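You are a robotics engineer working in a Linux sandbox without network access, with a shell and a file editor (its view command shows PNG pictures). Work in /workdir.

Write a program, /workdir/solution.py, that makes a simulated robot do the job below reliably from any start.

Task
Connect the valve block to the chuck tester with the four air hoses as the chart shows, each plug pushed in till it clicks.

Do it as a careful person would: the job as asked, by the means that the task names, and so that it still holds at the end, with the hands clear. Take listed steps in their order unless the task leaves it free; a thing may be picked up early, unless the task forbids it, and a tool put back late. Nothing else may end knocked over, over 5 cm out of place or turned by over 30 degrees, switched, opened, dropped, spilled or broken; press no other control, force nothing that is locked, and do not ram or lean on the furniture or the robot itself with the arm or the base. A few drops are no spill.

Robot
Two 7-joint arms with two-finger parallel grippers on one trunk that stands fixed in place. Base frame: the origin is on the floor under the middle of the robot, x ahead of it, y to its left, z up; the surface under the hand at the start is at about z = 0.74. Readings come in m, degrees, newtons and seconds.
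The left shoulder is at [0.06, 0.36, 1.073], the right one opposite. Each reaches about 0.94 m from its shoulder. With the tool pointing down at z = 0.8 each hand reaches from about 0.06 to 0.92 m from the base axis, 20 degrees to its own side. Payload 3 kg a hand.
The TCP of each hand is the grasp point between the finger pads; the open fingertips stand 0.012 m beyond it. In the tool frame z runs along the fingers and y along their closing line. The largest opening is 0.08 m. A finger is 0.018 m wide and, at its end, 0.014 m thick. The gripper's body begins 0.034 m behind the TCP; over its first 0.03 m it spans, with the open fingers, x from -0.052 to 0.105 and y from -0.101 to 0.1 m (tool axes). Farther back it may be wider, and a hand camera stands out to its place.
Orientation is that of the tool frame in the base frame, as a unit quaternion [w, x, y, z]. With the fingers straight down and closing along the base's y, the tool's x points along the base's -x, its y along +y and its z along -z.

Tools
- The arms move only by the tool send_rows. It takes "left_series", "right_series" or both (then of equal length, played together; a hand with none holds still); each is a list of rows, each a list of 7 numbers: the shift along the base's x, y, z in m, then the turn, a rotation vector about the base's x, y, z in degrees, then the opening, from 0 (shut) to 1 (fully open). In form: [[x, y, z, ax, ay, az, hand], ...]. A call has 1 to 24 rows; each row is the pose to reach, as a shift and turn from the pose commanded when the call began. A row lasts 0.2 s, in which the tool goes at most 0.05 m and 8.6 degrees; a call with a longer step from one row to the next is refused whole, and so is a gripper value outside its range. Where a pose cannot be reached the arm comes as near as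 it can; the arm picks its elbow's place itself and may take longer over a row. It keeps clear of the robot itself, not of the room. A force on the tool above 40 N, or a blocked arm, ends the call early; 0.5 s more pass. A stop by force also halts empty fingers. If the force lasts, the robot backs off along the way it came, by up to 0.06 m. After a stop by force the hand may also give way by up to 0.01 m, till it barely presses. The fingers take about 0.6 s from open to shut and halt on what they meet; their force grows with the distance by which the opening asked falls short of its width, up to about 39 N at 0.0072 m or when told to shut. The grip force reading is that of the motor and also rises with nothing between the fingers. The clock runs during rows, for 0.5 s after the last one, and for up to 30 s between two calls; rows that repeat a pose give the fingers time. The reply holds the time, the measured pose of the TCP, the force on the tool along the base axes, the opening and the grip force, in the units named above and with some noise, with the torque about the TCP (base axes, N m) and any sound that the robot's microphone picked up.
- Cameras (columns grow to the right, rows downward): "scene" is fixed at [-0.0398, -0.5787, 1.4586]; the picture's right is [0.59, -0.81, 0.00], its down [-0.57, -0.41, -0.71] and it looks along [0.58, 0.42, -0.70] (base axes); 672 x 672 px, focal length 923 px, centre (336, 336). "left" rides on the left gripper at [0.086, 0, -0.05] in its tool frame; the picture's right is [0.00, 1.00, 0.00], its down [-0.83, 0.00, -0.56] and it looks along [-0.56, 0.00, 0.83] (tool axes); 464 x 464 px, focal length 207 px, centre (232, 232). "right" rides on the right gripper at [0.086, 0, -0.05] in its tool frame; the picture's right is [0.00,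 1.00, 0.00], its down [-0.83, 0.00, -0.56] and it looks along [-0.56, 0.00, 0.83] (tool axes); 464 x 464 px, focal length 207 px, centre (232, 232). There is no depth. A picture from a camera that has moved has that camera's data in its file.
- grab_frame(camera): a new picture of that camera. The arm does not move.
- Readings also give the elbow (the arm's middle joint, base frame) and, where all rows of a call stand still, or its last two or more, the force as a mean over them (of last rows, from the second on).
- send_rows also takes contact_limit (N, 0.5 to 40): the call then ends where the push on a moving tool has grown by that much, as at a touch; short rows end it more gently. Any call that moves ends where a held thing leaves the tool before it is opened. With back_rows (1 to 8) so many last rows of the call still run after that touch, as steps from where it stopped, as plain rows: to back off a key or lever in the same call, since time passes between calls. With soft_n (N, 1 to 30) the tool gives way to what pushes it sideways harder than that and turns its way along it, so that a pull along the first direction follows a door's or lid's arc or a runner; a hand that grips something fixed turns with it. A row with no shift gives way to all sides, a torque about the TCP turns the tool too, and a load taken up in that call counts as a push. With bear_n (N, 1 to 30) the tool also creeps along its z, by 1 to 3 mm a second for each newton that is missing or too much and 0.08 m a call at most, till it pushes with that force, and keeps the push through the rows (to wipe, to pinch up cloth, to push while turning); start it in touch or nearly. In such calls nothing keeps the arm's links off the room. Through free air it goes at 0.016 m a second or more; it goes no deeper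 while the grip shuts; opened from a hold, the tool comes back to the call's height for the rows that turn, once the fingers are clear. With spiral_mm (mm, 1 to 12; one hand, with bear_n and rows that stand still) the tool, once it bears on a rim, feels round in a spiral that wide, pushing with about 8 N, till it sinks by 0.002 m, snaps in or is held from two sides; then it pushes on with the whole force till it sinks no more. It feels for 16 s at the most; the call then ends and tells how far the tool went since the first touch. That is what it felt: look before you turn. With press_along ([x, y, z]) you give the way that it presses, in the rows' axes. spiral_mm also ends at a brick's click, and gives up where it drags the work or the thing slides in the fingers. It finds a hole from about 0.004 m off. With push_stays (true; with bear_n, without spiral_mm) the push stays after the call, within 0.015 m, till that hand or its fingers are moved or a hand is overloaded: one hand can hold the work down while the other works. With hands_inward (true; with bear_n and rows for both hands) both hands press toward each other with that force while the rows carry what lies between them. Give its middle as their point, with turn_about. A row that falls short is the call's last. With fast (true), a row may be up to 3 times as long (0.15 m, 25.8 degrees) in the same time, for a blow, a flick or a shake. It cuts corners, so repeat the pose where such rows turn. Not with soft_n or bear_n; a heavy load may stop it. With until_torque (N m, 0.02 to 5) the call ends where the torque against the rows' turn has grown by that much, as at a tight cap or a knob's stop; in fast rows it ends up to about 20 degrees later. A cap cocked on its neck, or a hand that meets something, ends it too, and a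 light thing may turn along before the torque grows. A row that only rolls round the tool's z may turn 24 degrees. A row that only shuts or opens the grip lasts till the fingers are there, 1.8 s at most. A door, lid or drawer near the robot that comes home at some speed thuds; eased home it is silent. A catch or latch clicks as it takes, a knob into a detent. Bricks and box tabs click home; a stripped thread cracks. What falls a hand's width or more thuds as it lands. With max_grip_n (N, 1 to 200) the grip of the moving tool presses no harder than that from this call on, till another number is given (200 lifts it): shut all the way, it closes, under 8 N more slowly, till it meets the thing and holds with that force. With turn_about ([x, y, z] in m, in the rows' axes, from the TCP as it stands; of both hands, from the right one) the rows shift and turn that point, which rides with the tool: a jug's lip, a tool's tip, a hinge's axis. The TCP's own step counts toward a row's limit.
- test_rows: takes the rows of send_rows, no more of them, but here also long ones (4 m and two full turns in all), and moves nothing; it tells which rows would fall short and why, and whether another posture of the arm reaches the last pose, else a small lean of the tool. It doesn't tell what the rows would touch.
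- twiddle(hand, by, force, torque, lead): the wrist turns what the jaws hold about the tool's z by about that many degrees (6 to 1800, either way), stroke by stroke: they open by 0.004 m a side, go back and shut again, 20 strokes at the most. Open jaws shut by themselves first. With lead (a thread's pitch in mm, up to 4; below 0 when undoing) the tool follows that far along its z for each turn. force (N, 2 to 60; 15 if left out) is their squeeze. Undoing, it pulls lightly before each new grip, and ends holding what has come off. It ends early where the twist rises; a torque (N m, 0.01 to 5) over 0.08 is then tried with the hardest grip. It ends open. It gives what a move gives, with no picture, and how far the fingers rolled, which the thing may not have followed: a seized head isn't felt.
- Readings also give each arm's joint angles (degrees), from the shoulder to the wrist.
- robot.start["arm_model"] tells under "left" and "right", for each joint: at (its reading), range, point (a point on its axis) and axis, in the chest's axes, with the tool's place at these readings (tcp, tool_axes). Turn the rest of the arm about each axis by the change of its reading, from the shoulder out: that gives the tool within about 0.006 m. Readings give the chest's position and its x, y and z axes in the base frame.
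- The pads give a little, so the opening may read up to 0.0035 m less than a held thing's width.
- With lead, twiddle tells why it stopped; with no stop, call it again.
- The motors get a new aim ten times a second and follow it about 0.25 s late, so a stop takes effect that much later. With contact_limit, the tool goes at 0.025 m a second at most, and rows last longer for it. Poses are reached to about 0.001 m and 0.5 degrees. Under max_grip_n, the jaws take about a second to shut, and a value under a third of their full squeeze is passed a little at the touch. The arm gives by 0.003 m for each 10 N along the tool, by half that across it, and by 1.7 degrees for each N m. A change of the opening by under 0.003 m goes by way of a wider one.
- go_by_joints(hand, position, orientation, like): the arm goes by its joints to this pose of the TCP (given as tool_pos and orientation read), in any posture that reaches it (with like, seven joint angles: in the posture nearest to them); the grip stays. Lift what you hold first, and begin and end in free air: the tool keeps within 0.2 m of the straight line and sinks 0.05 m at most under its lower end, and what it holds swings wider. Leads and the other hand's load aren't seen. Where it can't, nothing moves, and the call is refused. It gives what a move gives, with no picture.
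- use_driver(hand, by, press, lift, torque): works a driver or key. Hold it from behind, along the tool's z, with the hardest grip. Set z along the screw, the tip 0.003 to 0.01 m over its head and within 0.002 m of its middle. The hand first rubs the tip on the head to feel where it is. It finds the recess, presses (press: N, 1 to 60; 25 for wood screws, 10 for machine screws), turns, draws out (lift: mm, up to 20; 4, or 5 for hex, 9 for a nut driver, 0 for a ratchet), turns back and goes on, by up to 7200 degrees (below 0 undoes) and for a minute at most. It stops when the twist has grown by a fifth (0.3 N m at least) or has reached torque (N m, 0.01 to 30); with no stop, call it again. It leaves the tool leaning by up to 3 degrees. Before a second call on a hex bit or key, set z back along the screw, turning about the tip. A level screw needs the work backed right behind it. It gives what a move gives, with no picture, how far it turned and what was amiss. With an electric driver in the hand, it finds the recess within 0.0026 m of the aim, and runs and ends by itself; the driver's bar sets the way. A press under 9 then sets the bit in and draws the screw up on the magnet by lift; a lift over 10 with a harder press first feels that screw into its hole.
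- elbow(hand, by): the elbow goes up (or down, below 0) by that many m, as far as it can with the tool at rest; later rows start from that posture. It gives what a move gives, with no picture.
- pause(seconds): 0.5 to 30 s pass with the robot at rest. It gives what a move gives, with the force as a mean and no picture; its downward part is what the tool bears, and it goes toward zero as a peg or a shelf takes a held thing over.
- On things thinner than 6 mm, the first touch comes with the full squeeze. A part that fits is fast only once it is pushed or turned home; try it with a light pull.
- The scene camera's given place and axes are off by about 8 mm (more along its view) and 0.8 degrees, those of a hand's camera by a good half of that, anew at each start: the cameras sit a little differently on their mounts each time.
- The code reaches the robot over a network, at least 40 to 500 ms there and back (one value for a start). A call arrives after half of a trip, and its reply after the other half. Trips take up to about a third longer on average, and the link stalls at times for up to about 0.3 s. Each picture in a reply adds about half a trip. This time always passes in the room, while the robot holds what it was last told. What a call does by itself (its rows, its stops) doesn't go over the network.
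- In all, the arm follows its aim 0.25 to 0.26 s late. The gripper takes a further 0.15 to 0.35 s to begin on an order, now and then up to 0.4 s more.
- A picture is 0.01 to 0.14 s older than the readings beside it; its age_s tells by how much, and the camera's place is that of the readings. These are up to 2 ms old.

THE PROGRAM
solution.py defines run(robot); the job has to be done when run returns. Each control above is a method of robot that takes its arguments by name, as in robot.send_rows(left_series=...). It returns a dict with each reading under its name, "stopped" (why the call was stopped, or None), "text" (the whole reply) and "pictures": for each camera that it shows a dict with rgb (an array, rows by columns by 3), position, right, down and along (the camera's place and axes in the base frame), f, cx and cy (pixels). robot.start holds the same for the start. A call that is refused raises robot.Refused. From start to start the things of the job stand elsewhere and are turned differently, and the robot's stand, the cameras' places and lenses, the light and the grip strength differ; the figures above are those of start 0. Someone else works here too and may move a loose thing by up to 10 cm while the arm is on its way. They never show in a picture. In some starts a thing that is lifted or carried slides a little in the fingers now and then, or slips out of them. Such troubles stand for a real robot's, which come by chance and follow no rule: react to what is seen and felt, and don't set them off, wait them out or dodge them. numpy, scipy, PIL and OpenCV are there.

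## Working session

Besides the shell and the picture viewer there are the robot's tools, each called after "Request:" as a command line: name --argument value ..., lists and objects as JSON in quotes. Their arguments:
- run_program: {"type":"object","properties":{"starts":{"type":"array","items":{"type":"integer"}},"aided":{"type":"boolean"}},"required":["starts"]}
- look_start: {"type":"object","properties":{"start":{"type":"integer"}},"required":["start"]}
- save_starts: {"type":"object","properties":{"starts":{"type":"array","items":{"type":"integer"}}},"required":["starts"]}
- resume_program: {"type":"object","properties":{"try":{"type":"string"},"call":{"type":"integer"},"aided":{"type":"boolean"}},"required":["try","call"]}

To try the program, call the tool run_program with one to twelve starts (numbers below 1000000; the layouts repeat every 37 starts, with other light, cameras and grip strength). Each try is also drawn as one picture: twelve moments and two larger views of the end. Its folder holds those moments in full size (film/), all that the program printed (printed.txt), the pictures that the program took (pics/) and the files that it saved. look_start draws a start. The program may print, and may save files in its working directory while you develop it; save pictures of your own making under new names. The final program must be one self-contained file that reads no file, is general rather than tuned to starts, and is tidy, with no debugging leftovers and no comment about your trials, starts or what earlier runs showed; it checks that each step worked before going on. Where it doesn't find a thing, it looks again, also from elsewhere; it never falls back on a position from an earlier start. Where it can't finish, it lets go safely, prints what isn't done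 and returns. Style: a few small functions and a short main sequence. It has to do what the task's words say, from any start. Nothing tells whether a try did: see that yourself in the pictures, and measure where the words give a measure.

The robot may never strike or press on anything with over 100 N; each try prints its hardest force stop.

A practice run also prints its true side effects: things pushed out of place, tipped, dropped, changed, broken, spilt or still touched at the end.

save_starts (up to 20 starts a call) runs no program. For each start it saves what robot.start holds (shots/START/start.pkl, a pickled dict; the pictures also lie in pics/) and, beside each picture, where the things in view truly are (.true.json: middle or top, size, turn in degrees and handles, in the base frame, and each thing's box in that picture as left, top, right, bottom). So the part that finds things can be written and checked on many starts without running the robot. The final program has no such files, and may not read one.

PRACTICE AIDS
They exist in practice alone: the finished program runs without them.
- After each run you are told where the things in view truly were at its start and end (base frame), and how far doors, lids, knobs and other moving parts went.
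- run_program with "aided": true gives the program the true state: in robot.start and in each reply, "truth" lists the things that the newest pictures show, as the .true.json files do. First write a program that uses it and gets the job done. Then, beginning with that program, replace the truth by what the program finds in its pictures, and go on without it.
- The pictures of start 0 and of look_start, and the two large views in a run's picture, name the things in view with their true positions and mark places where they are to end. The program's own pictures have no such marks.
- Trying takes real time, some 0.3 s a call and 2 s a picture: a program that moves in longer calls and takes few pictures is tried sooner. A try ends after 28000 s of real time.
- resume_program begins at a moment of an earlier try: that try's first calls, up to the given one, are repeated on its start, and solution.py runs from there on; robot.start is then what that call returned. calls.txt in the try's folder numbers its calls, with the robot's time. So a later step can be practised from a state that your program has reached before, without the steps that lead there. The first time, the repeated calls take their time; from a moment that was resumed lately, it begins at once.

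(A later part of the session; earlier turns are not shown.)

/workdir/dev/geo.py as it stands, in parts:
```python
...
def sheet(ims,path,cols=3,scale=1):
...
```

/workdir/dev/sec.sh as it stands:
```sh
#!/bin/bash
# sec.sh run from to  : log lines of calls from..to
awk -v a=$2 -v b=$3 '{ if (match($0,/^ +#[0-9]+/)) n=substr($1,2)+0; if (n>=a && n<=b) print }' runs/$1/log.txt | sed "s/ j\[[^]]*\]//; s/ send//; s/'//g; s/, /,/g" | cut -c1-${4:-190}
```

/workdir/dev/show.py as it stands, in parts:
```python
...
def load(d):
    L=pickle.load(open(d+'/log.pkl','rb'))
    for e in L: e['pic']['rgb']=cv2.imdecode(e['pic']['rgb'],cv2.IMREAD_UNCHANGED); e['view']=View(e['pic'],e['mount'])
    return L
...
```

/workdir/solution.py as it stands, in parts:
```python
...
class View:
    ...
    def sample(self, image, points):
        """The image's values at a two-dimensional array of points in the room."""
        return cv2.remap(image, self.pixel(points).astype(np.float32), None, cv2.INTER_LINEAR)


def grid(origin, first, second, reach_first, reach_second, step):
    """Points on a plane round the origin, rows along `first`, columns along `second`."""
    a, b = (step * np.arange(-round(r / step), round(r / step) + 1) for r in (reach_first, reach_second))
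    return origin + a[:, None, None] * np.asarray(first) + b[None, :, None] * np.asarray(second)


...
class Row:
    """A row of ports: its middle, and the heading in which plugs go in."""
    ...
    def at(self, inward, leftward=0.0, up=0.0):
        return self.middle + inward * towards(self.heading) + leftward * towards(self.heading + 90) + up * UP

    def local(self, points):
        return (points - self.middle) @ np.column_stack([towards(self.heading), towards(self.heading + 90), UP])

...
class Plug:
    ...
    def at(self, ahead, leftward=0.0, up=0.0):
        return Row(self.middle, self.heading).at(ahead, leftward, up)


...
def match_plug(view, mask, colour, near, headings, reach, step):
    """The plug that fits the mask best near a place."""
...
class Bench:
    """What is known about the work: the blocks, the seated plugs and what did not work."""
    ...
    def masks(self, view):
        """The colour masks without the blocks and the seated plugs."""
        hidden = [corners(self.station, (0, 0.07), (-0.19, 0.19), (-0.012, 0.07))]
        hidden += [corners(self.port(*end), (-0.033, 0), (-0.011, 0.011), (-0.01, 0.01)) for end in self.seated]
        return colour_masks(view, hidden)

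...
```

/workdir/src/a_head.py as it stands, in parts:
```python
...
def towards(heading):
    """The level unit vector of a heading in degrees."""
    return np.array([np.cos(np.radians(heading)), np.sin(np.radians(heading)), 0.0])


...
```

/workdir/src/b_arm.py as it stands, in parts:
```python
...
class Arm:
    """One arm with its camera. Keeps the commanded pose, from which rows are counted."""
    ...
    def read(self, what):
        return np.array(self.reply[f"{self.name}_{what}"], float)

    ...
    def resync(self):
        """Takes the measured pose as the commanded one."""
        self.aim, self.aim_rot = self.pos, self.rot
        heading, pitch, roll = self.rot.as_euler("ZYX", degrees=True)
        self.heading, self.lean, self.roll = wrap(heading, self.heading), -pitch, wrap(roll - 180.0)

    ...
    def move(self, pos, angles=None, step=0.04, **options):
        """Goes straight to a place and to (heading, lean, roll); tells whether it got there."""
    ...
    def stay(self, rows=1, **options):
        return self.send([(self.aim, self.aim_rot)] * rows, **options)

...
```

```bash
cd /workdir; cat > dev/stat.py <<'E'
import sys,re,glob,numpy as np
for d in sorted(glob.glob(sys.argv[1])):
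    L=open(d+'/log.txt').read().split('\n'); print(d)
    for i,l in enumerate(L):
        if l.startswith('pick_up'):
            g=l; j0=None
        if 'landing' in l: j0=re.search(r' j(\[.*?\])',L[i-1]).group(1).replace(' ','')
        if 'spiral_mm' in l:
            e=re.search(r' e(\[.*?\])',l).group(1); j=re.search(r' j(\[.*?\])',l).group(1).replace(' ','')
            nx=next(x for x in L[i+1:] if x.startswith('   #'))
            print('  ',' '.join(g.split()[2:7]),j0,'->',j,e.replace(' ',''),'snap' if 'snap' in l else 'NO',re.search(r' F(\[.*?\])',nx).group(1).replace(' ',''))
E
python dev/stat.py 'runs/014_*'; grep -n 'above 40\|force on the tool' runs/014_start4/log.txt | cut -c1-50,150-300 | head; grep -B3 -A2 'check_hold' runs/014_start3/log.txt | cut -c1-200;  python dev/show.py runs/014_start3 pick_up,check_hold 80 170
```

```text
runs/014_start0
   left yellow [-136.0, 278.0] h76 [16,3,9,151,-38,35,-46] -> [16,34,15,121,-65,19,-92] [19.7,0.5,1.1] snap [9.5,-1.3,0.1]
   right yellow [-166.6, -290.1] h282 [-15,-6,20,164,-45,26,-56] -> [-7,33,29,127,-82,21,-87] [17.3,-1.4,-1.4] NO [9.0,3.5,-3.7]
   right green [-212.5, -311.8] h245 [-25,-10,31,167,-22,34,-40] -> [-19,34,37,130,-86,23,-90] [19.5,0.1,-1.4] snap [7.2,1.0,-0.2]
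   left green [-139.8, 274.4] h65 [10,2,15,153,-44,31,-51] -> [14,37,21,116,-65,24,-91] [19.7,-0.4,0.8] snap [9.2,-2.8,-2.1]
   right red [-140.7, -321.0] h260 [-39,0,40,157,-38,33,-46] -> [-26,34,38,132,-90,22,-90] [18.6,0.4,-1.0] snap [9.2,1.8,-0.6]
   left red [-108.5, 234.1] h62 [9,9,19,145,-44,35,-52] -> [7,30,15,128,-74,14,-90] [20.4,-1.2,0.0] snap [9.1,-1.9,-2.0]
   left blue [-270.0, 205.6] h93 [16,-4,32,160,-16,41,-26] -> [4,33,22,124,-72,20,-91] [20.0,-1.1,0.4] snap [6.9,-0.5,-0.7]
   right blue [-258.8, -217.9] h264 [10,-15,18,173,-21,35,-39] -> [-5,27,11,134,-85,6,-91] [20.1,-0.8,-1.3] snap [9.0,1.8,-1.7]
runs/014_start1
   left green [-216.4, 294.0] h95 [0,-11,11,169,-34,32,-44] -> [0,33,25,126,-68,21,-97] [17.9,-0.8,1.3] snap [9.6,-2.2,-1.9]
   right green [-174.5, -311.4] h291 [5,-5,14,163,-44,28,-52] -> [8,34,21,123,-70,21,-90] [17.8,-0.3,-0.7] snap [9.1,2.4,-2.2]
   right yellow [-150.0, -255.0] h244 [3,6,23,147,-20,46,-22] -> [8,37,26,118,-69,26,-90] [19.8,-0.3,-0.0] snap [9.1,3.4,-1.9]
   left yellow [-175.9, 295.5] h77 [-16,-7,24,165,-43,26,-55] -> [-11,33,30,128,-83,20,-89] [19.3,-0.4,0.1] snap [9.5,-0.8,-1.9]
   left red [-139.2, 326.9] h98 [-27,0,30,156,-37,33,-46] -> [-20,30,29,133,-89,15,-91] [19.6,-0.7,0.5] snap [10.2,-1.3,-2.4]
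   right red [-98.2, -207.6] h294 [64,11,-34,144,-28,31,-59] -> [35,30,-9,130,-45,6,-108] [18.8,-0.0,-0.2] snap [9.3,2.6,-1.9]
   left blue [-272.4, 161.4] h96 [-10,-15,55,167,-1,37,-41] -> [-26,36,41,131,-90,24,-90] [19.4,-0.9,0.3] snap [8.7,-2.8,-1.0]
   right blue [-242.0, -231.0] h265 [40,-4,-2,161,-24,40,-27] -> [21,28,-2,131,-64,6,-97] [19.1,-0.2,0.3] snap [9.6,1.6,-2.8]
runs/014_start2
   left green [-225.0, 289.0] h89 [49,-7,-20,163,-33,38,-32] -> [37,35,-2,118,-45,15,-102] [18.5,0.2,-0.1] snap [9.6,-0.9,-0.5]
   left yellow [-106.8, 181.3] h96 [37,14,-2,136,-25,43,-42] -> [28,32,3,123,-52,14,-99] [16.5,0.1,0.4] snap [9.2,-1.9,-3.5]
   left blue [-270.8, 165.9] h79 [36,0,16,155,-24,41,-29] -> [20,31,7,126,-64,13,-94] [17.9,0.8,-0.8] snap [9.4,-1.3,-2.8]
   right yellow [-201.2, -305.3] h241 [-12,-8,18,164,-25,36,-35] -> [-5,32,26,127,-78,19,-90] [18.8,0.3,0.3] snap [10.9,2.2,-2.4]
   right blue [-283.0, -202.0] h265 [45,-17,-18,174,-35,40,-26] -> [42,36,-37,122,-115,-18,-47] [19.5,0.2,0.3] snap [8.8,-0.1,-0.5]
runs/014_start3
   right yellow [-176.3, -290.5] h243 [-10,-3,17,160,-26,38,-34] -> [-1,32,22,127,-79,17,-88] [18.7,0.3,-0.6] snap [8.4,1.7,-2.6]
   left yellow [-79.1, 292.3] h56 [11,8,7,147,-48,28,-62] -> [16,34,15,121,-66,19,-90] [19.8,-0.0,0.2] snap [9.0,-3.0,-1.6]
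   right green [-167.3, -229.4] h289 [-12,-4,27,163,-43,27,-54] -> [-11,31,28,130,-84,18,-88] [19.1,-0.4,-1.2] snap [9.8,3.6,-2.0]
   left green [-203.1, 255.4] h72 [14,-3,19,160,-35,33,-44] -> [14,38,22,116,-66,25,-90] [20.6,-0.3,0.2] snap [7.3,-2.7,-1.7]
   left red [-155.0, 301.6] h92 [6,2,18,154,-31,38,-38] -> [3,31,19,128,-73,16,-92] [21.1,0.3,-0.2] snap [9.5,-4.2,-2.2]
   right red [-141.2, -219.4] h282 [-19,0,35,156,-40,32,-50] -> [-17,30,28,132,-89,16,-88] [18.8,0.4,-0.7] snap [8.0,2.6,-1.3]
   right blue [-204.2, -319.5] h276 [-34,-14,37,172,-34,21,-62] -> [-28,32,35,134,-92,17,-92] [19.7,0.0,-0.6] snap [9.4,1.8,-2.4]
   left blue [-245.0, 186.6] h87 [12,0,34,154,-22,42,-28] -> [3,34,24,124,-74,21,-89] [20.6,0.0,1.0] snap [7.9,-3.0,-2.5]
runs/014_start4
   left green [-227.4, 278.0] h95 [2,-2,18,159,-30,36,-38] -> [7,39,22,114,-65,22,-98] [17.7,1.8,-0.2] snap [8.9,-2.9,-1.6]
   right green [-156.5, -321.5] h287 [-14,3,20,154,-49,28,-56] -> [-6,38,28,119,-73,23,-97] [18.5,1.0,-1.5] snap [10.8,2.5,-1.3]
   right yellow [-102.2, -177.3] h277 [-8,16,32,136,-46,42,-49] -> [-4,42,32,114,-71,27,-97] [19.8,0.3,-3.6] snap [10.6,2.6,-1.1]
   left yellow [-100.5, 297.2] h50 [-2,9,11,146,-54,24,-72] -> [5,37,20,118,-65,20,-100] [18.7,0.9,-0.8] snap [10.1,-0.5,-0.1]
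   left red [-279.5, 115.7] h172 [10,6,28,148,10,45,22] -> [-2,33,17,124,-72,14,-101] [17.7,0.6,-0.9] snap [9.9,-1.3,-2.1]
   right red [-182.0, -190.4] h271 [38,6,-10,147,-27,39,-40] -> [15,32,3,124,-53,9,-111] [18.7,0.6,-0.7] snap [9.9,2.7,-3.0]
   right blue [-216.0, -356.0] h269 [6,-4,-2,162,-42,31,-48] -> [2,32,11,126,-64,11,-107] [19.4,1.2,-0.7] snap [10.2,1.8,-3.0]
   left blue [-217.9, 179.4] h78 [6,4,28,151,-34,38,-40] -> [-1,35,21,121,-70,17,-100] [18.4,0.8,0.2] snap [5.8,0.9,1.1]
runs/014_start5
   left green [-261.4, 265.6] h97 [49,2,-10,152,-20,42,-27] -> [33,43,5,103,-40,23,-109] [18.2,-0.3,0.9] snap [8.5,-3.6,-1.5]
   right green [-191.9, -282.4] h288 [-20,-3,15,162,-55,22,-61] -> [-13,33,23,126,-77,14,-101] [18.8,-0.6,0.5] snap [8.9,0.8,-1.7]
   right blue [-245.9, -273.6] h253 [-23,-9,26,166,-29,32,-45] -> [-24,33,25,128,-80,11,-108] [18.5,-0.5,-0.4] snap [10.8,1.2,-2.2]
   left blue [-225.8, 204.9] h95 [39,11,3,140,-20,47,-27] -> [22,38,8,113,-51,18,-105] [19.9,0.5,0.1] snap [9.8,-1.8,-2.2]
   left yellow [-196.3, 145.8] h126 [31,20,12,124,-10,56,-4] -> [20,41,15,107,-55,25,-102] [17.8,-0.4,1.3] snap [7.6,-2.3,-1.0]
   right yellow [-135.8, -298.3] h275 [-31,6,27,150,-48,31,-56] -> [-16,37,32,123,-79,22,-98] [18.9,1.0,-0.3] snap [9.5,1.7,-2.0]
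   right red [-216.0, -287.0] h267 [-33,-6,31,163,-38,28,-53] -> [-28,36,34,127,-83,18,-103] [19.0,0.2,0.5] snap [9.1,0.5,0.1]
   left red [-92.9, 212.8] h51 [17,18,12,134,-52,24,-82] -> [13,36,14,117,-59,18,-102] [15.4,-0.4,0.6] snap [10.1,-2.6,-1.8]
129:   #129 t236.5 send r n7 pos[461.8, -326.8, 75': 5}  stopped in row 7 (right hand): the force on the tool changed by as muc
236:   #224 t412.3 send r n7 pos[560.5, 25.2, 771.5}  stopped in row 7 (right hand): the force on the tool changed by as muc
249:   #236 t436.0 send r n7 pos[436.7, -198.1, 75': 5}  stopped in row 7 (right hand): the force on the tool passed its limit 
304:   #285 t523.1 send l n7 pos[401.5, 164.9, 7545}  stopped in row 7 (left hand): the force on the tool changed by as much
   #99 t157.5 send l n3 pos[370.5, 187.7, 754.7] e[-0.6, -0.2, -0.7] F[-0.1, 0.2, 0.3] w0.0175 j[21, 20, 8, 150, -48, 28, -16]   
   held [1.2, 0.0, 7.6]
   #100 t158.9 send l n4 pos[370.8, 187.4, 799.8] e[-0.3, -0.5, -0.6] F[0.2, -0.4, 0.2] w0.0001 j[19, 11, 12, 154, -38, 33, -24]   
!! check_hold: the plug slipped out of the fingers
let_go @101 left 
   #102 t160.5 send l n3 pos[370.6, 187.3, 799.7] e[-0.5, -0.6, -0.7] F[0.2, -0.4, -1.1] w0.0239 j[19, 11, 12, 154, -38, 33, -24]   
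--
   #296 t443.5 send l n2 pos[552.1, 69.2, 859.6] e[0.9, -0.5, -0.4] F[0.9, 0.3, -0.4] w0.0244 j[-3, 24, 31, 128, -60, 23, -101]   
   #297 t446.6 send l n13 pos[495.3, 134.8, 929.9] e[0.5, 0.1, -0.0] F[0.3, -1.2, 0.0] w0.0244 j[0, 7, 31, 132, -20, 51, -45]   
   #298 t449.8 send l n13 pos[439.3, 199.3, 999.8] e[0.9, -0.4, -0.0] F[-0.1, -0.2, -0.5] w0.0244 j[-4, -14, 25, 143, 11, 60, 14]   
SUMMARY ~yL ~yR ~yL J ~yR ~yL J gL !check_hold@101 yR-15 yL gR+15 gL rL rR bR bL
```

View /workdir/v/a.png

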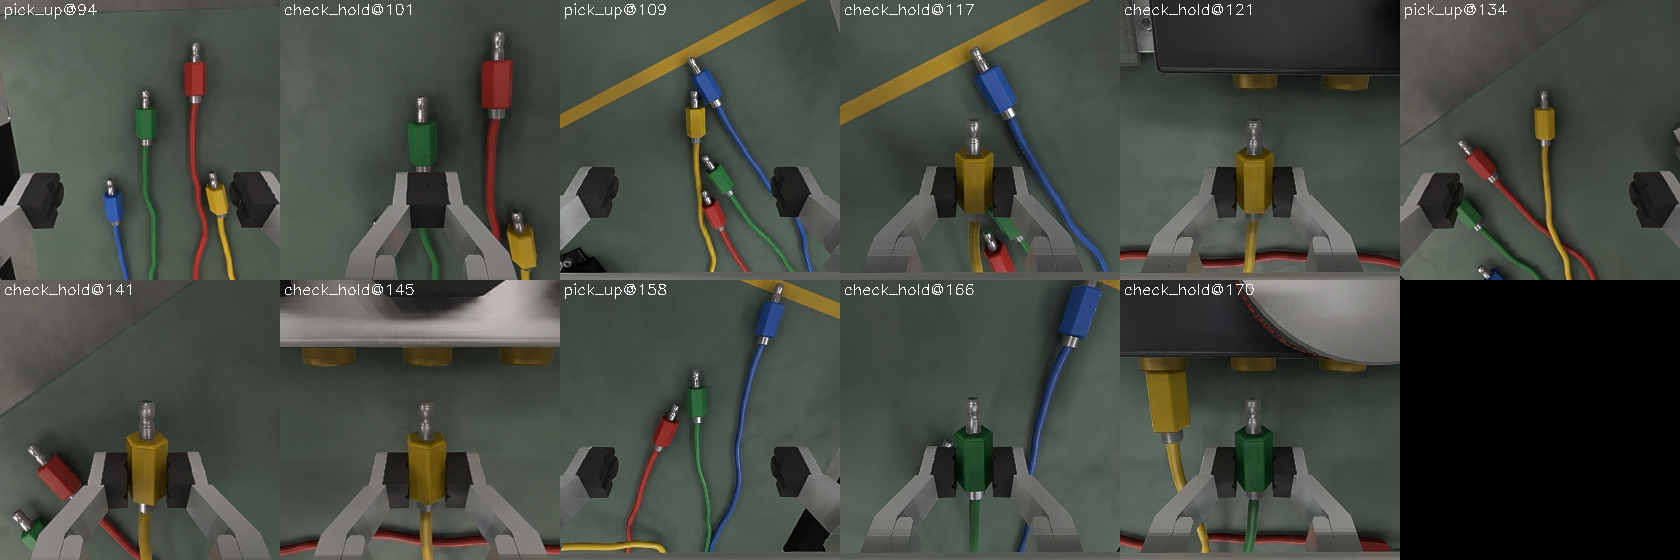

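```bash
cd /workdir; cp solution.py /tmp/sol_keep.py; cat src/a_head.py src/b_arm.py > solution.py; cat >> solution.py <<'E'
def run(robot):
    arm = Arm(robot, "right"); arm.opening = 0.0
    def p(t): print(t, np.round(arm.pos*1000,1), arm.read("wrist_force"), arm.read("moment"), arm.read("width"), arm.read("finger_force"), arm.reply.get("heard"), (arm.reply["stopped"] or "")[:200])
    p("start")
    for f in (20, 30):
        arm.stay(bear_n=f, spiral_mm=6, press_along=[1,0,0]); arm.resync(); p(f)
        print(arm.reply["text"][-500:])
        if "snap" in str(arm.reply.get("heard")): break
    for i in range(4):
        arm.move(arm.aim-[0.002,0,0], step=0.001); p("pull")
E
```

```text
(no output)
```

Request:
resume_program --try "014_start0" --call 104

```text
start 0: the program ran to its end; ended at 192 s after 5 calls; force stops 0; side effects: at yellow hose b is still touched; picture: runs/015_start0/film.png
truly, at the start (base frame, m): red air hose middle [0.536, -0.126, 0.744]; red hose plug middle [0.54, 0.12, 0.748], turned -168.0 degrees; red hose plug middle [0.532, -0.371, 0.748], turned -164.0 degrees; blue air hose middle [0.313, -0.094, 0.744]; blue hose plug middle [0.326, -0.339, 0.748], turned -167.0 degrees; yellow air hose middle [0.478, -0.021, 0.744]; yellow hose plug middle [0.508, 0.222, 0.748], turned -168.0 degrees; yellow hose plug middle [0.447, -0.265, 0.748], turned -169.0 degrees; green air hose middle [0.421, -0.14, 0.744]; green hose plug middle [0.401, 0.105, 0.748], turned -163.0 degrees; green hose plug middle [0.441, -0.384, 0.748], turned -162.0 degrees; hose chart middle [0.792, -0.141, 0.873], turned -96.0 degrees; brass height sleeve middle [0.49, -0.56, 0.794], turned -90.0 degrees
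truly, at the end (base frame, m): red air hose middle [0.453, -0.142, 0.744]; red hose plug middle [0.428, 0.099, 0.748], turned -167.0 degrees; red hose plug middle [0.428, -0.385, 0.748], turned 167.0 degrees; blue air hose middle [0.313, -0.094, 0.744]; blue hose plug middle [0.326, -0.339, 0.748], turned -170.0 degrees; yellow air hose middle [0.433, -0.044, 0.763]; yellow hose plug middle [0.56, 0.03, 0.785], turned -76.0 degrees; yellow hose plug middle [0.557, -0.11, 0.785], turned -94.0 degrees; green air hose middle [0.405, -0.138, 0.744]; green hose plug middle [0.4, 0.106, 0.748], turned 179.0 degrees; green hose plug middle [0.356, -0.376, 0.748], turned -161.0 degrees; hose chart middle [0.792, -0.141, 0.873], turned -96.0 degrees
start [ 545.4 -109.8  792. ] [ 0.1 -0.7 -1.5] [ 0.01 -0.05  0.01] 0.0172 38.7 None stopped in row 1 (right hand): it sank and bears again, or is held from two sides; the commanded pose is now the measured one
20 [ 550.7 -109.3  789.4] [-1.4  0.1  0.4] [-0.02  0.01  0.08] 0.0166 38.9 snap stopped in row 1 (right hand): it sank and bears again, or is held from two sides; the commanded pose is now the measured one
_force: 38.9
right_joint angles: [-8.2, 34.1, 31.2, 126.7, -72.2, 23.8, -95.2]
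right_elbow: [0.299, -0.3499, 1.2953]
right joints allow a turn about the tool's z of: [310.0, -110.0]
the right tool went since the first touch: [0.0053, 0.0004, -0.0027]
chest position: [0.0001, -0.0001, 1.073]
chest axes: [[1.0, 0.0, 0.0], [0.0, 1.0, 0.0001], [0.0, -0.0001, 1.0]]
heard: snap
stopped in row 1 (right hand): it sank and bears again, or is held from two sides; the commanded pose is now the measured one
pull [ 550.7 -109.4  789.5] [ 3.8  0.9 -3.5] [0.01 0.09 0.07] 0.0166 39.3 None 
pull [ 550.5 -109.4  789.4] [10.6  1.8  0. ] [ 0.   -0.04  0.12] 0.0166 38.7 None 
pull [ 547.8 -109.   789.7] [10.4  1.6 -3.1] [-0.01  0.06  0.09] 0.0166 39.2 None 
pull [ 547.4 -109.   789.7] [ 9.6  2.7 -2. ] [0.02 0.01 0.08] 0.0166 38.2 None
```

```bash
cd /workdir; cat src/a_head.py src/b_arm.py > solution.py; cat >> solution.py <<'E'
def run(robot):
    arm = Arm(robot, "left"); arm.opening = 0.0
    def p(t): print(t, np.round(arm.pos*1000,1), arm.read("wrist_force"), arm.read("moment"), arm.read("width"), arm.reply.get("heard"), (arm.reply["stopped"] or "")[30:80])
    p("start")
    for i in range(10):
        arm.move(arm.aim-[0.001,0,0], step=0.002); arm.stay(3); p(f"pull{i+1}")
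    arm.resync()
    for f in (10, 15, 20, 30):
        arm.stay(6, bear_n=f, press_along=[1,0,0]); arm.resync(); p(f)
    for i in range(7):
        arm.move(arm.aim-[0.001,0,0], step=0.002); arm.stay(3); p(f"pull{i+1}")
E
```

```text
(no output)
```

Request:
resume_program --try "014_start0" --call 79

```text
start 0: the program ran to its end; ended at 182 s after 38 calls; force stops 0; side effects: at yellow hose a is still touched; picture: runs/016_start0/film.png
truly, at the start (base frame, m): red air hose middle [0.536, -0.126, 0.744]; red hose plug middle [0.54, 0.12, 0.748], turned -168.0 degrees; red hose plug middle [0.532, -0.371, 0.748], turned -164.0 degrees; blue air hose middle [0.313, -0.094, 0.744]; blue hose plug middle [0.326, -0.339, 0.748], turned -167.0 degrees; yellow air hose middle [0.478, -0.021, 0.744]; yellow hose plug middle [0.508, 0.222, 0.748], turned -168.0 degrees; yellow hose plug middle [0.447, -0.265, 0.748], turned -169.0 degrees; green air hose middle [0.421, -0.14, 0.744]; green hose plug middle [0.401, 0.105, 0.748], turned -163.0 degrees; green hose plug middle [0.441, -0.384, 0.748], turned -162.0 degrees; hose chart middle [0.792, -0.141, 0.873], turned -96.0 degrees; brass height sleeve middle [0.49, -0.56, 0.794], turned -90.0 degrees
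truly, at the end (base frame, m): red air hose middle [0.453, -0.142, 0.744]; red hose plug middle [0.428, 0.099, 0.748], turned -167.0 degrees; red hose plug middle [0.428, -0.385, 0.748], turned 167.0 degrees; blue air hose middle [0.313, -0.094, 0.744]; blue hose plug middle [0.326, -0.339, 0.748], turned -167.0 degrees; yellow air hose middle [0.419, -0.123, 0.755]; yellow hose plug middle [0.561, 0.03, 0.785], turned -59.0 degrees; yellow hose plug middle [0.402, -0.355, 0.749], turned -146.0 degrees; green air hose middle [0.405, -0.139, 0.744]; green hose plug middle [0.4, 0.105, 0.748], turned -174.0 degrees; green hose plug middle [0.358, -0.378, 0.748], turned 141.0 degrees; hose chart middle [0.792, -0.141, 0.873], turned -96.0 degrees; brass height sleeve middle [0.49, -0.56, 0.794], turned -90.0 degrees; round anvil middle [0.37, -0.56, 0.757], turned -90.0 degrees; anvil holder middle [0.37, -0.56, 0.747], turned -90.0 degrees
start [556.   30.  792.8] [-0.5  0.  -0.7] [ 0.01 -0.02  0.01] 0.017 snap it sank and bears again, or is held from two sides
pull1 [556.   29.9 792.8] [1.6 1.3 0.6] [ 0.03 -0.02  0.  ] 0.017 None 
pull2 [555.9  30.  792.8] [ 7.1  0.  -1.6] [ 0.02 -0.06  0.02] 0.017 None 
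pull3 [555.9  30.  792.8] [ 6.3  0.  -1. ] [-0.02 -0.05  0.04] 0.017 None 
pull4 [555.9  30.1 792.8] [ 9.1 -2.1 -2.5] [-0.01 -0.03 -0.02] 0.017 None 
pull5 [554.6  30.1 792.9] [ 9.5 -2.5 -2.2] [-0.05 -0.04 -0.06] 0.017 None 
pull6 [553.6  30.2 793. ] [10.8 -3.6 -4.4] [-0.01  0.06 -0.07] 0.017 None 
pull7 [552.3  30.3 793. ] [10.2 -2.7 -2.9] [-0.04 -0.02 -0.05] 0.017 None 
pull8 [552.   30.3 793. ] [ 9.8 -1.3 -2.5] [-0.04 -0.06 -0.01] 0.017 None 
pull9 [547.8  30.1 793. ] [ 2.9 -1.5 -1.2] [ 0.01 -0.01  0.  ] 0.017 None 
pull10 [546.9  30.  793.1] [ 2.7 -0.8 -1.3] [-0.04 -0.03  0.  ] 0.017 None 
10 [551.1  29.7 793.1] [-9.6  5.3  1.3] [ 0.03 -0.01  0.14] 0.017 None 
15 [556.   29.9 793. ] [-11.3   5.5   2.9] [ 0.03 -0.01  0.14] 0.017 None 
20 [556.   29.8 792.9] [-20.5   9.1   4.7] [ 0.1  -0.01  0.19] 0.017 None 
30 [556.2  29.7 792.7] [-29.7   9.2   7.3] [0.07 0.09 0.21] 0.017 None 
pull1 [556.2  29.8 792.7] [-28.1   7.4   6.2] [0.11 0.12 0.18] 0.017 None 
pull2 [556.2  29.8 792.7] [-23.4   4.5   3.4] [0.08 0.1  0.16] 0.017 None 
pull3 [556.3  29.8 792.7] [-23.1   4.9   3. ] [0.05 0.1  0.14] 0.017 None 
pull4 [556.3  29.8 792.6] [-20.9   5.8   3.4] [0.03 0.11 0.11] 0.017 None 
pull5 [556.2  29.8 792.6] [-17.7   5.2   5.4] [0.06 0.1  0.11] 0.017 None 
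pull6 [556.2  29.8 792.6] [-15.4   6.    3.3] [0.05 0.09 0.1 ] 0.017 None 
pull7 [556.2  29.8 792.5] [-14.1   7.1   4.1] [0.03 0.09 0.11] 0.017 None
```

```bash
cd /workdir; cp /tmp/sol_keep.py solution.py; cat > dev/seat_dbg.py <<'E'
import sys; sys.argv=sys.argv[:2]; pat=sys.argv[1]
__name__='x'; exec(open('dev/show.py').read())
import glob
ims=[]
for d in sorted(glob.glob(pat)):
    L=load(d); O=[e for e in L if e['tag']=='overlook'][-2:]
    for e in O:
        b=Bench(Row(*e['info']['station'])); b.blocks={n:Row(*v) for n,v in e['info']['blocks'].items()}
        v=e['view']; m=b.masks(v); out=[]
        for c,n in sorted(e['info']['seated']):
            if n!=e['arm']: continue
            port=b.port(c,n)
            p=match_plug(v,m[c],c,port.at(-0.015),[port.heading],0.008,0.0004)
            out.append(f"{c[0]}{np.round(port.local(p.middle)[:2]*1000+[15,0],1).tolist()}s{p.score:.2f}")
        print(d,e['arm'],*out)
        blk=b.blocks[e['arm']]
        ims.append(v.sample(v.rgb,grid(blk.at(-0.02),[-1,0,0],[0,-1,0],0.04,0.085,0.0004)))
geo.sheet(ims,'v/a.png',cols=4)
E
python dev/seat_dbg.py 'runs/014_*'
```

```text
runs/014_start0 left b[-7.2, 0.4]s0.64 g[1.2, -0.0]s0.58 r[-7.2, 0.4]s0.68 y[0.0, 0.8]s0.63
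runs/014_start0 right g[0.0, 1.2]s0.59 r[-0.4, 1.2]s0.61 y[-5.6, -0.8]s0.69
runs/014_start1 left b[0.4, 1.2]s0.67 g[-1.2, 2.4]s0.57 r[-0.0, 1.2]s0.66 y[-0.8, 2.0]s0.58
runs/014_start1 right g[-8.0, 0.0]s0.61 r[-8.0, 0.0]s0.65 y[-0.8, -1.2]s0.60
runs/014_start2 left b[-0.0, 0.8]s0.64 g[-0.4, 1.2]s0.59 y[-0.8, 1.6]s0.60
runs/014_start2 right y[-0.0, -0.0]s0.55
runs/014_start3 left g[-0.4, 0.8]s0.59 r[-0.8, 1.2]s0.66 y[-1.2, 2.0]s0.59
runs/014_start3 right b[1.2, 0.0]s0.60 g[-0.4, -0.4]s0.63 r[-8.0, 0.0]s0.60 y[-8.0, -2.0]s0.56
runs/014_start4 left g[0.4, 1.6]s0.56 r[0.4, 0.8]s0.61 y[-1.2, 2.0]s0.58
runs/014_start4 right b[0.8, 0.4]s0.57 g[0.0, -0.8]s0.58 r[0.4, -0.4]s0.60 y[-1.2, -1.6]s0.55
runs/014_start5 left b[-2.4, -0.4]s0.68 g[-1.6, 0.8]s0.52 y[-1.6, 0.0]s0.60
runs/014_start5 right b[0.4, -0.0]s0.63 g[0.8, -0.4]s0.59 r[-7.6, 0.4]s0.63 y[-1.2, -1.6]s0.61
```

View /workdir/v/a.png

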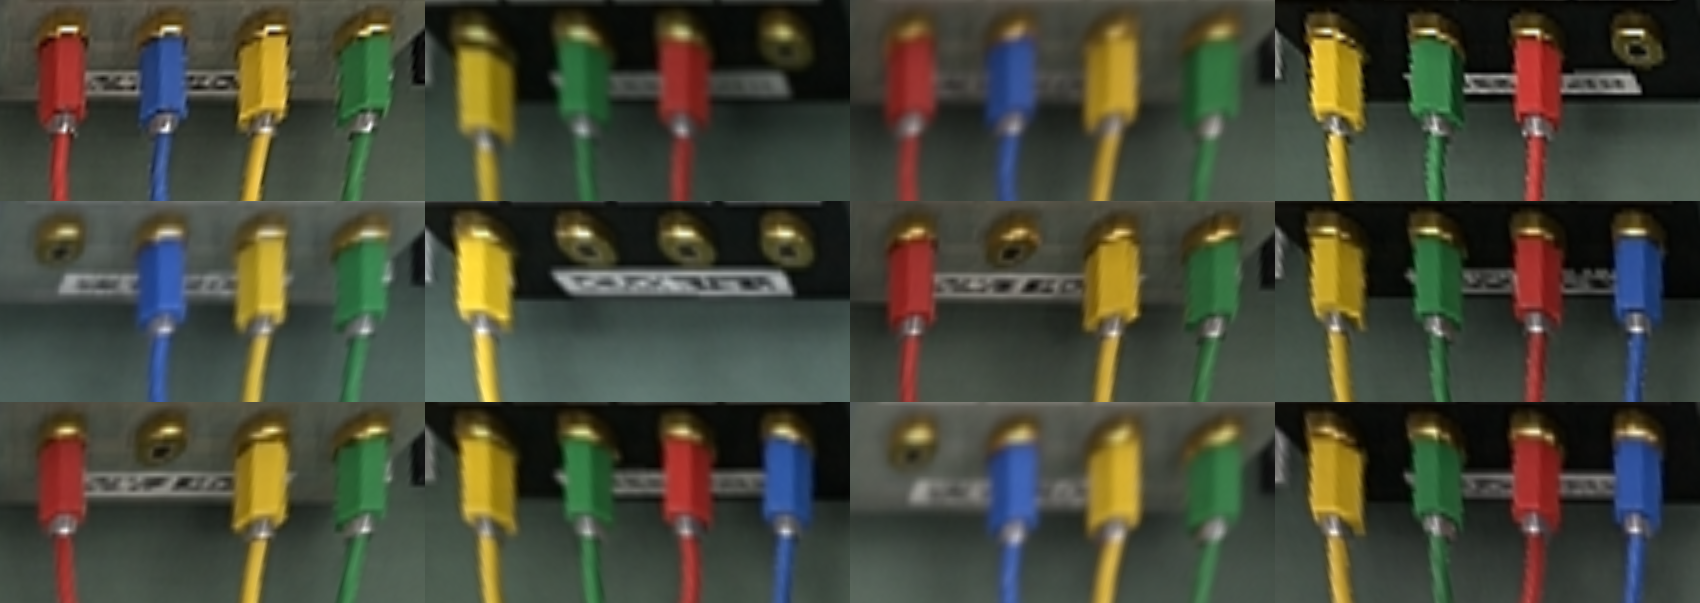

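```bash
cd /workdir; cat > dev/seat_dbg.py <<'E'
import sys; sys.argv=sys.argv[:2]; pat=sys.argv[1]
__name__='x'; exec(open('dev/show.py').read())
import glob
def ferrule(view,colour,port):
    pts=grid(port.at(-0.037,0,0.003),towards(port.heading),towards(port.heading+90),0.015,0.002,0.00025)
    sat=cv2.cvtColor(view.sample(view.rgb.astype(np.float32),pts),cv2.COLOR_RGB2HSV)[...,1].mean(axis=1)
    from scipy.ndimage import gaussian_filter1d as g
    s=g(sat,6); k=np.argmin(s)
    return port.local(pts[k,0])[0], s[k]
for d in sorted(glob.glob(pat)):
    L=load(d); O=[e for e in L if e['tag']=='overlook'][-6:]
    for e in O:
        b=Bench(Row(*e['info']['station'])); b.blocks={n:Row(*v) for n,v in e['info']['blocks'].items()}
        v=e['view']; out=[]
        for c,n in sorted(e['info']['seated']):
            if n!=e['arm']: continue
            x,s=ferrule(v,c,b.port(c,n))
            out.append(f"{c[0]}{x*1000:.1f}/{s:.2f}")
        print(d[5:],e['arm'],*out)
E
python dev/seat_dbg.py 'runs/014_*' | sort -s -k1,2
```

```text
014_start0 left g-31.5/0.09 y-31.2/0.22
014_start0 left g-30.5/0.09 r-30.5/0.16 y-31.0/0.18
014_start0 left b-31.2/0.05 g-31.2/0.06 r-31.0/0.16 y-32.2/0.19
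014_start0 right g-32.5/0.09 r-32.5/0.07 y-37.3/0.12
014_start0 right g-32.5/0.08 r-32.5/0.07 y-37.3/0.12
014_start0 right g-32.5/0.09 r-32.5/0.07 y-37.3/0.13
014_start1 left g-32.8/0.05 r-32.2/0.14 y-32.8/0.18
014_start1 left g-32.8/0.06 r-32.2/0.12 y-32.5/0.19
014_start1 left b-31.5/0.08 g-32.8/0.07 r-32.0/0.14 y-32.0/0.23
014_start1 right g-32.0/0.07 y-32.2/0.14
014_start1 right g-31.5/0.06 r-32.0/0.11 y-31.7/0.17
014_start1 right g-31.7/0.06 r-32.0/0.11 y-31.7/0.16
014_start2 left g-32.0/0.07 y-31.8/0.10
014_start2 left b-32.0/0.14 g-32.3/0.08 y-32.3/0.12
014_start2 left b-32.0/0.15 g-32.3/0.07 y-32.3/0.14
014_start2 right
014_start2 right
014_start2 right y-31.5/0.05
014_start3 left g-32.5/0.05 r-32.7/0.17 y-32.7/0.20
014_start3 left g-32.7/0.05 r-32.7/0.16 y-32.7/0.18
014_start3 left g-31.7/0.07 r-32.5/0.15 y-32.7/0.18
014_start3 right g-31.7/0.04 y-30.8/0.16
014_start3 right g-32.0/0.06 r-31.0/0.10 y-31.3/0.14
014_start3 right b-30.5/0.05 g-31.5/0.06 r-30.8/0.08 y-31.0/0.16
014_start4 left g-31.5/0.06 r-31.5/0.12 y-33.2/0.17
014_start4 left g-31.5/0.06 r-31.5/0.10 y-33.2/0.16
014_start4 left g-31.5/0.06 r-31.5/0.11 y-33.2/0.16
014_start4 right g-32.0/0.10 y-32.5/0.21
014_start4 right g-31.5/0.09 r-31.0/0.12 y-32.0/0.19
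014_start4 right b-31.0/0.06 g-31.8/0.07 r-31.5/0.10 y-32.2/0.17
014_start5 left b-34.2/0.09 g-33.3/0.04 y-33.3/0.21
014_start5 left b-34.0/0.09 g-32.7/0.05 y-33.0/0.14
014_start5 left b-34.2/0.09 g-32.7/0.04 y-33.5/0.14
014_start5 right b-30.7/0.10 g-31.0/0.03
014_start5 right b-31.2/0.10 g-31.0/0.03 y-31.8/0.12
014_start5 right b-31.2/0.08 g-31.0/0.05 r-31.2/0.12 y-32.0/0.13
```

```bash
cd /workdir; cat src/a_head.py src/b_arm.py > solution.py; cat >> solution.py <<'E'
def run(robot):
    arm = Arm(robot, "left"); arm.opening = 0.0
    def p(t): print(t, np.round(arm.pos*1000,1), arm.read("wrist_force"), arm.read("width"), arm.reply.get("heard"), (arm.reply["stopped"] or "")[30:60])
    p("start")
    for d, o in ((0.02, dict(spiral_mm=6)), (0.006, dict(spiral_mm=6)), (0.009, dict(spiral_mm=6)), (0.012, {}), (0.02, {}), (0.02, dict(spiral_mm=6)), (0.0, dict(spiral_mm=6))):
        arm.move(arm.aim-[d,0,0], step=0.003); p(f"pull {d}")
        arm.stay(1 if o else 15, bear_n=20, press_along=[1,0,0], **o); arm.resync(); p(f"   push {o}")
        if not o: arm.stay(1, bear_n=1, press_along=[1,0,0]); arm.resync()
E
```

```text
(no output)
```

Request:
resume_program --try "014_start0" --call 79

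```text
start 0: the program ran to its end; ended at 197 s after 16 calls; force stops 0; side effects: at yellow hose a is still touched; picture: runs/017_start0/film.png
truly, at the start (base frame, m): red air hose middle [0.536, -0.126, 0.744]; red hose plug middle [0.54, 0.12, 0.748], turned -168.0 degrees; red hose plug middle [0.532, -0.371, 0.748], turned -164.0 degrees; blue air hose middle [0.313, -0.094, 0.744]; blue hose plug middle [0.326, -0.339, 0.748], turned -167.0 degrees; yellow air hose middle [0.478, -0.021, 0.744]; yellow hose plug middle [0.508, 0.222, 0.748], turned -168.0 degrees; yellow hose plug middle [0.447, -0.265, 0.748], turned -169.0 degrees; green air hose middle [0.421, -0.14, 0.744]; green hose plug middle [0.401, 0.105, 0.748], turned -163.0 degrees; green hose plug middle [0.441, -0.384, 0.748], turned -162.0 degrees; hose chart middle [0.792, -0.141, 0.873], turned -96.0 degrees; brass height sleeve middle [0.49, -0.56, 0.794], turned -90.0 degrees
truly, at the end (base frame, m): red air hose middle [0.453, -0.142, 0.744]; red hose plug middle [0.428, 0.099, 0.748], turned -167.0 degrees; red hose plug middle [0.428, -0.385, 0.748], turned 167.0 degrees; blue air hose middle [0.313, -0.094, 0.744]; blue hose plug middle [0.326, -0.339, 0.748], turned -167.0 degrees; yellow air hose middle [0.419, -0.124, 0.756]; yellow hose plug middle [0.56, 0.03, 0.785], turned 102.0 degrees; yellow hose plug middle [0.402, -0.355, 0.749], turned -91.0 degrees; green air hose middle [0.405, -0.139, 0.744]; green hose plug middle [0.4, 0.105, 0.748], turned -175.0 degrees; green hose plug middle [0.358, -0.378, 0.748], turned 141.0 degrees; hose chart middle [0.792, -0.141, 0.873], turned -96.0 degrees; brass height sleeve middle [0.49, -0.56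, 0.794], turned -90.0 degrees; round anvil middle [0.37, -0.56, 0.757], turned -90.0 degrees; anvil holder middle [0.37, -0.56, 0.747], turned -90.0 degrees
start [556.   30.  792.8] [-0.5  0.  -0.7] 0.017 snap it sank and bears again, or is
pull 0.02 [536.   31.3 792.7] [ 0.6 -0.4 -0.5] 0.017 pop 
   push {'spiral_mm': 6} [555.9  30.1 793.4] [-0.8  0.3  0. ] 0.017 snap it sank and bears again, or is
pull 0.006 [554.8  29.8 793.3] [11.1 -2.5 -2.2] 0.017 None 
   push {'spiral_mm': 6} [556.4  29.6 792.7] [-7.1 -4.9 -0.4] 0.017 None 
pull 0.009 [553.2  29.2 792.4] [ 9.7 -8.4 -4.5] 0.017 None 
   push {'spiral_mm': 6} [556.2  28.3 792.3] [-2.2  0.9  0.8] 0.017 None it sank and bears again, or is
pull 0.012 [544.9  28.  792.5] [-0.2 -0.8 -0.7] 0.017 pop 
   push {} [556.5  28.1 792.6] [-19.2   4.5   3.9] 0.017 snap 
pull 0.02 [537.7  28.4 791.2] [ 0.   0.  -0.1] 0.017 pop 
   push {} [556.5  28.2 792.4] [-20.5   5.3   6.7] 0.017 snap 
pull 0.02 [538.1  28.6 791.4] [ 0.6  1.1 -0.1] 0.017 pop 
   push {'spiral_mm': 6} [556.6  28.4 792.6] [-1.6  1.  -0.6] 0.017 snap it sank and bears again, or is
pull 0.0 [556.6  28.4 792.6] [-1.   0.9 -1.3] 0.017 None 
   push {'spiral_mm': 6} [556.7  28.8 792.9] [-2.1  0.4 -0.1] 0.017 None it sank and bears again, or is
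```

```bash
cd /workdir; cp /tmp/sol_keep.py solution.py; dev/sec.sh 014_start4 229 239 240; grep -n "^ *236\|^236" -A3 runs/014_start4/calls.txt | cut -c1-400; grep -h "contact_limit': 5" runs/014_start*/log.txt | grep stopped | sed "s/ j\[[^]]*\]//; s/ send//; s/'//g; s/, /,/g" | cut -c1-150
```

```text
   #230 t428.1 r n14 pos[438.4,-197.9,854.8] e[0.4,-0.9,-0.6] F[0.6,0.1,0.2] w0.0797   
   #231 t429.1 r n1 pos[438.6,-198.1,855.1] e[0.6,-1.1,-0.3] F[0.1,0.3,-1.1] w0.0797   
   landing 0.0 0
   #233 t431.3 r n1 pos[438.6,-197.9,829.3] e[0.5,-1.3,-1.1] F[-0.4,-0.2,-0.1] w0.0239   
   #234 t432.6 r n2 pos[439.9,-197.7,779.3] e[1.8,-1.1,-2.1] F[-0.5,1.6,0.4] w0.0239   
   #235 t433.6 r n1 pos[439.8,-197.8,779.4] e[1.7,-1.2,-2.0] F[-0.1,0.2,0.2] w0.0239   
   #236 t436.0 r n7 pos[436.7,-198.1,754.8] e[-0.5,-2.1,-0.6] F[0.3,0.1,0.1] w0.0239 {contact_limit: 5}  stopped in row 7 (right hand): the force on the tool passed its limit 
   #237 t437.8 r n3 pos[436.7,-198.2,754.7] e[0.0,-0.1,-0.1] F[-0.1,-0.2,-0.2] w0.0174   
   held [-0.5,-0.0,7.0]
   #238 t439.5 r n4 pos[436.6,-198.3,799.1] e[-0.1,-0.2,-0.7] F[-0.1,1.4,-0.2] w0.0174   
carry @239 right 
236:236 436.0 s send_rows
237-237 437.8 s send_rows
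238-238 439.5 s send_rows
239-239 439.8 s grab_frame
   #57 t96.8 l n7 pos[542.7,22.0,769.8] e[-0.6,-0.2,1.7] F[0.7,-1.0,1.5] w0.0798 {contact_limit: 5}  stopped in row 7 (left hand): the force on the to
   #129 t236.5 r n7 pos[461.8,-326.8,754.7] e[0.0,-1.6,-0.7] F[-0.2,0.2,0.5] w0.0244 {contact_limit: 5}  stopped in row 7 (right hand): the force on t
   #224 t412.3 r n7 pos[560.5,25.2,771.3] e[-0.4,2.2,3.2] F[0.9,-0.4,2.7] w0.0797 {contact_limit: 5}  stopped in row 7 (right hand): the force on the 
   #236 t436.0 r n7 pos[436.7,-198.1,754.8] e[-0.5,-2.1,-0.6] F[0.3,0.1,0.1] w0.0239 {contact_limit: 5}  stopped in row 7 (right hand): the force on t
   #285 t523.1 l n7 pos[401.5,164.9,754.7] e[0.4,-0.1,-0.7] F[0.9,-0.1,0.7] w0.024 {contact_limit: 5}  stopped in row 7 (left hand): the force on the 
   #259 t408.2 l n7 pos[525.0,98.7,754.5] e[-0.1,-3.2,-0.9] F[0.2,0.3,-0.3] w0.044 {contact_limit: 5}  stopped in row 7 (left hand): the force on the 
```

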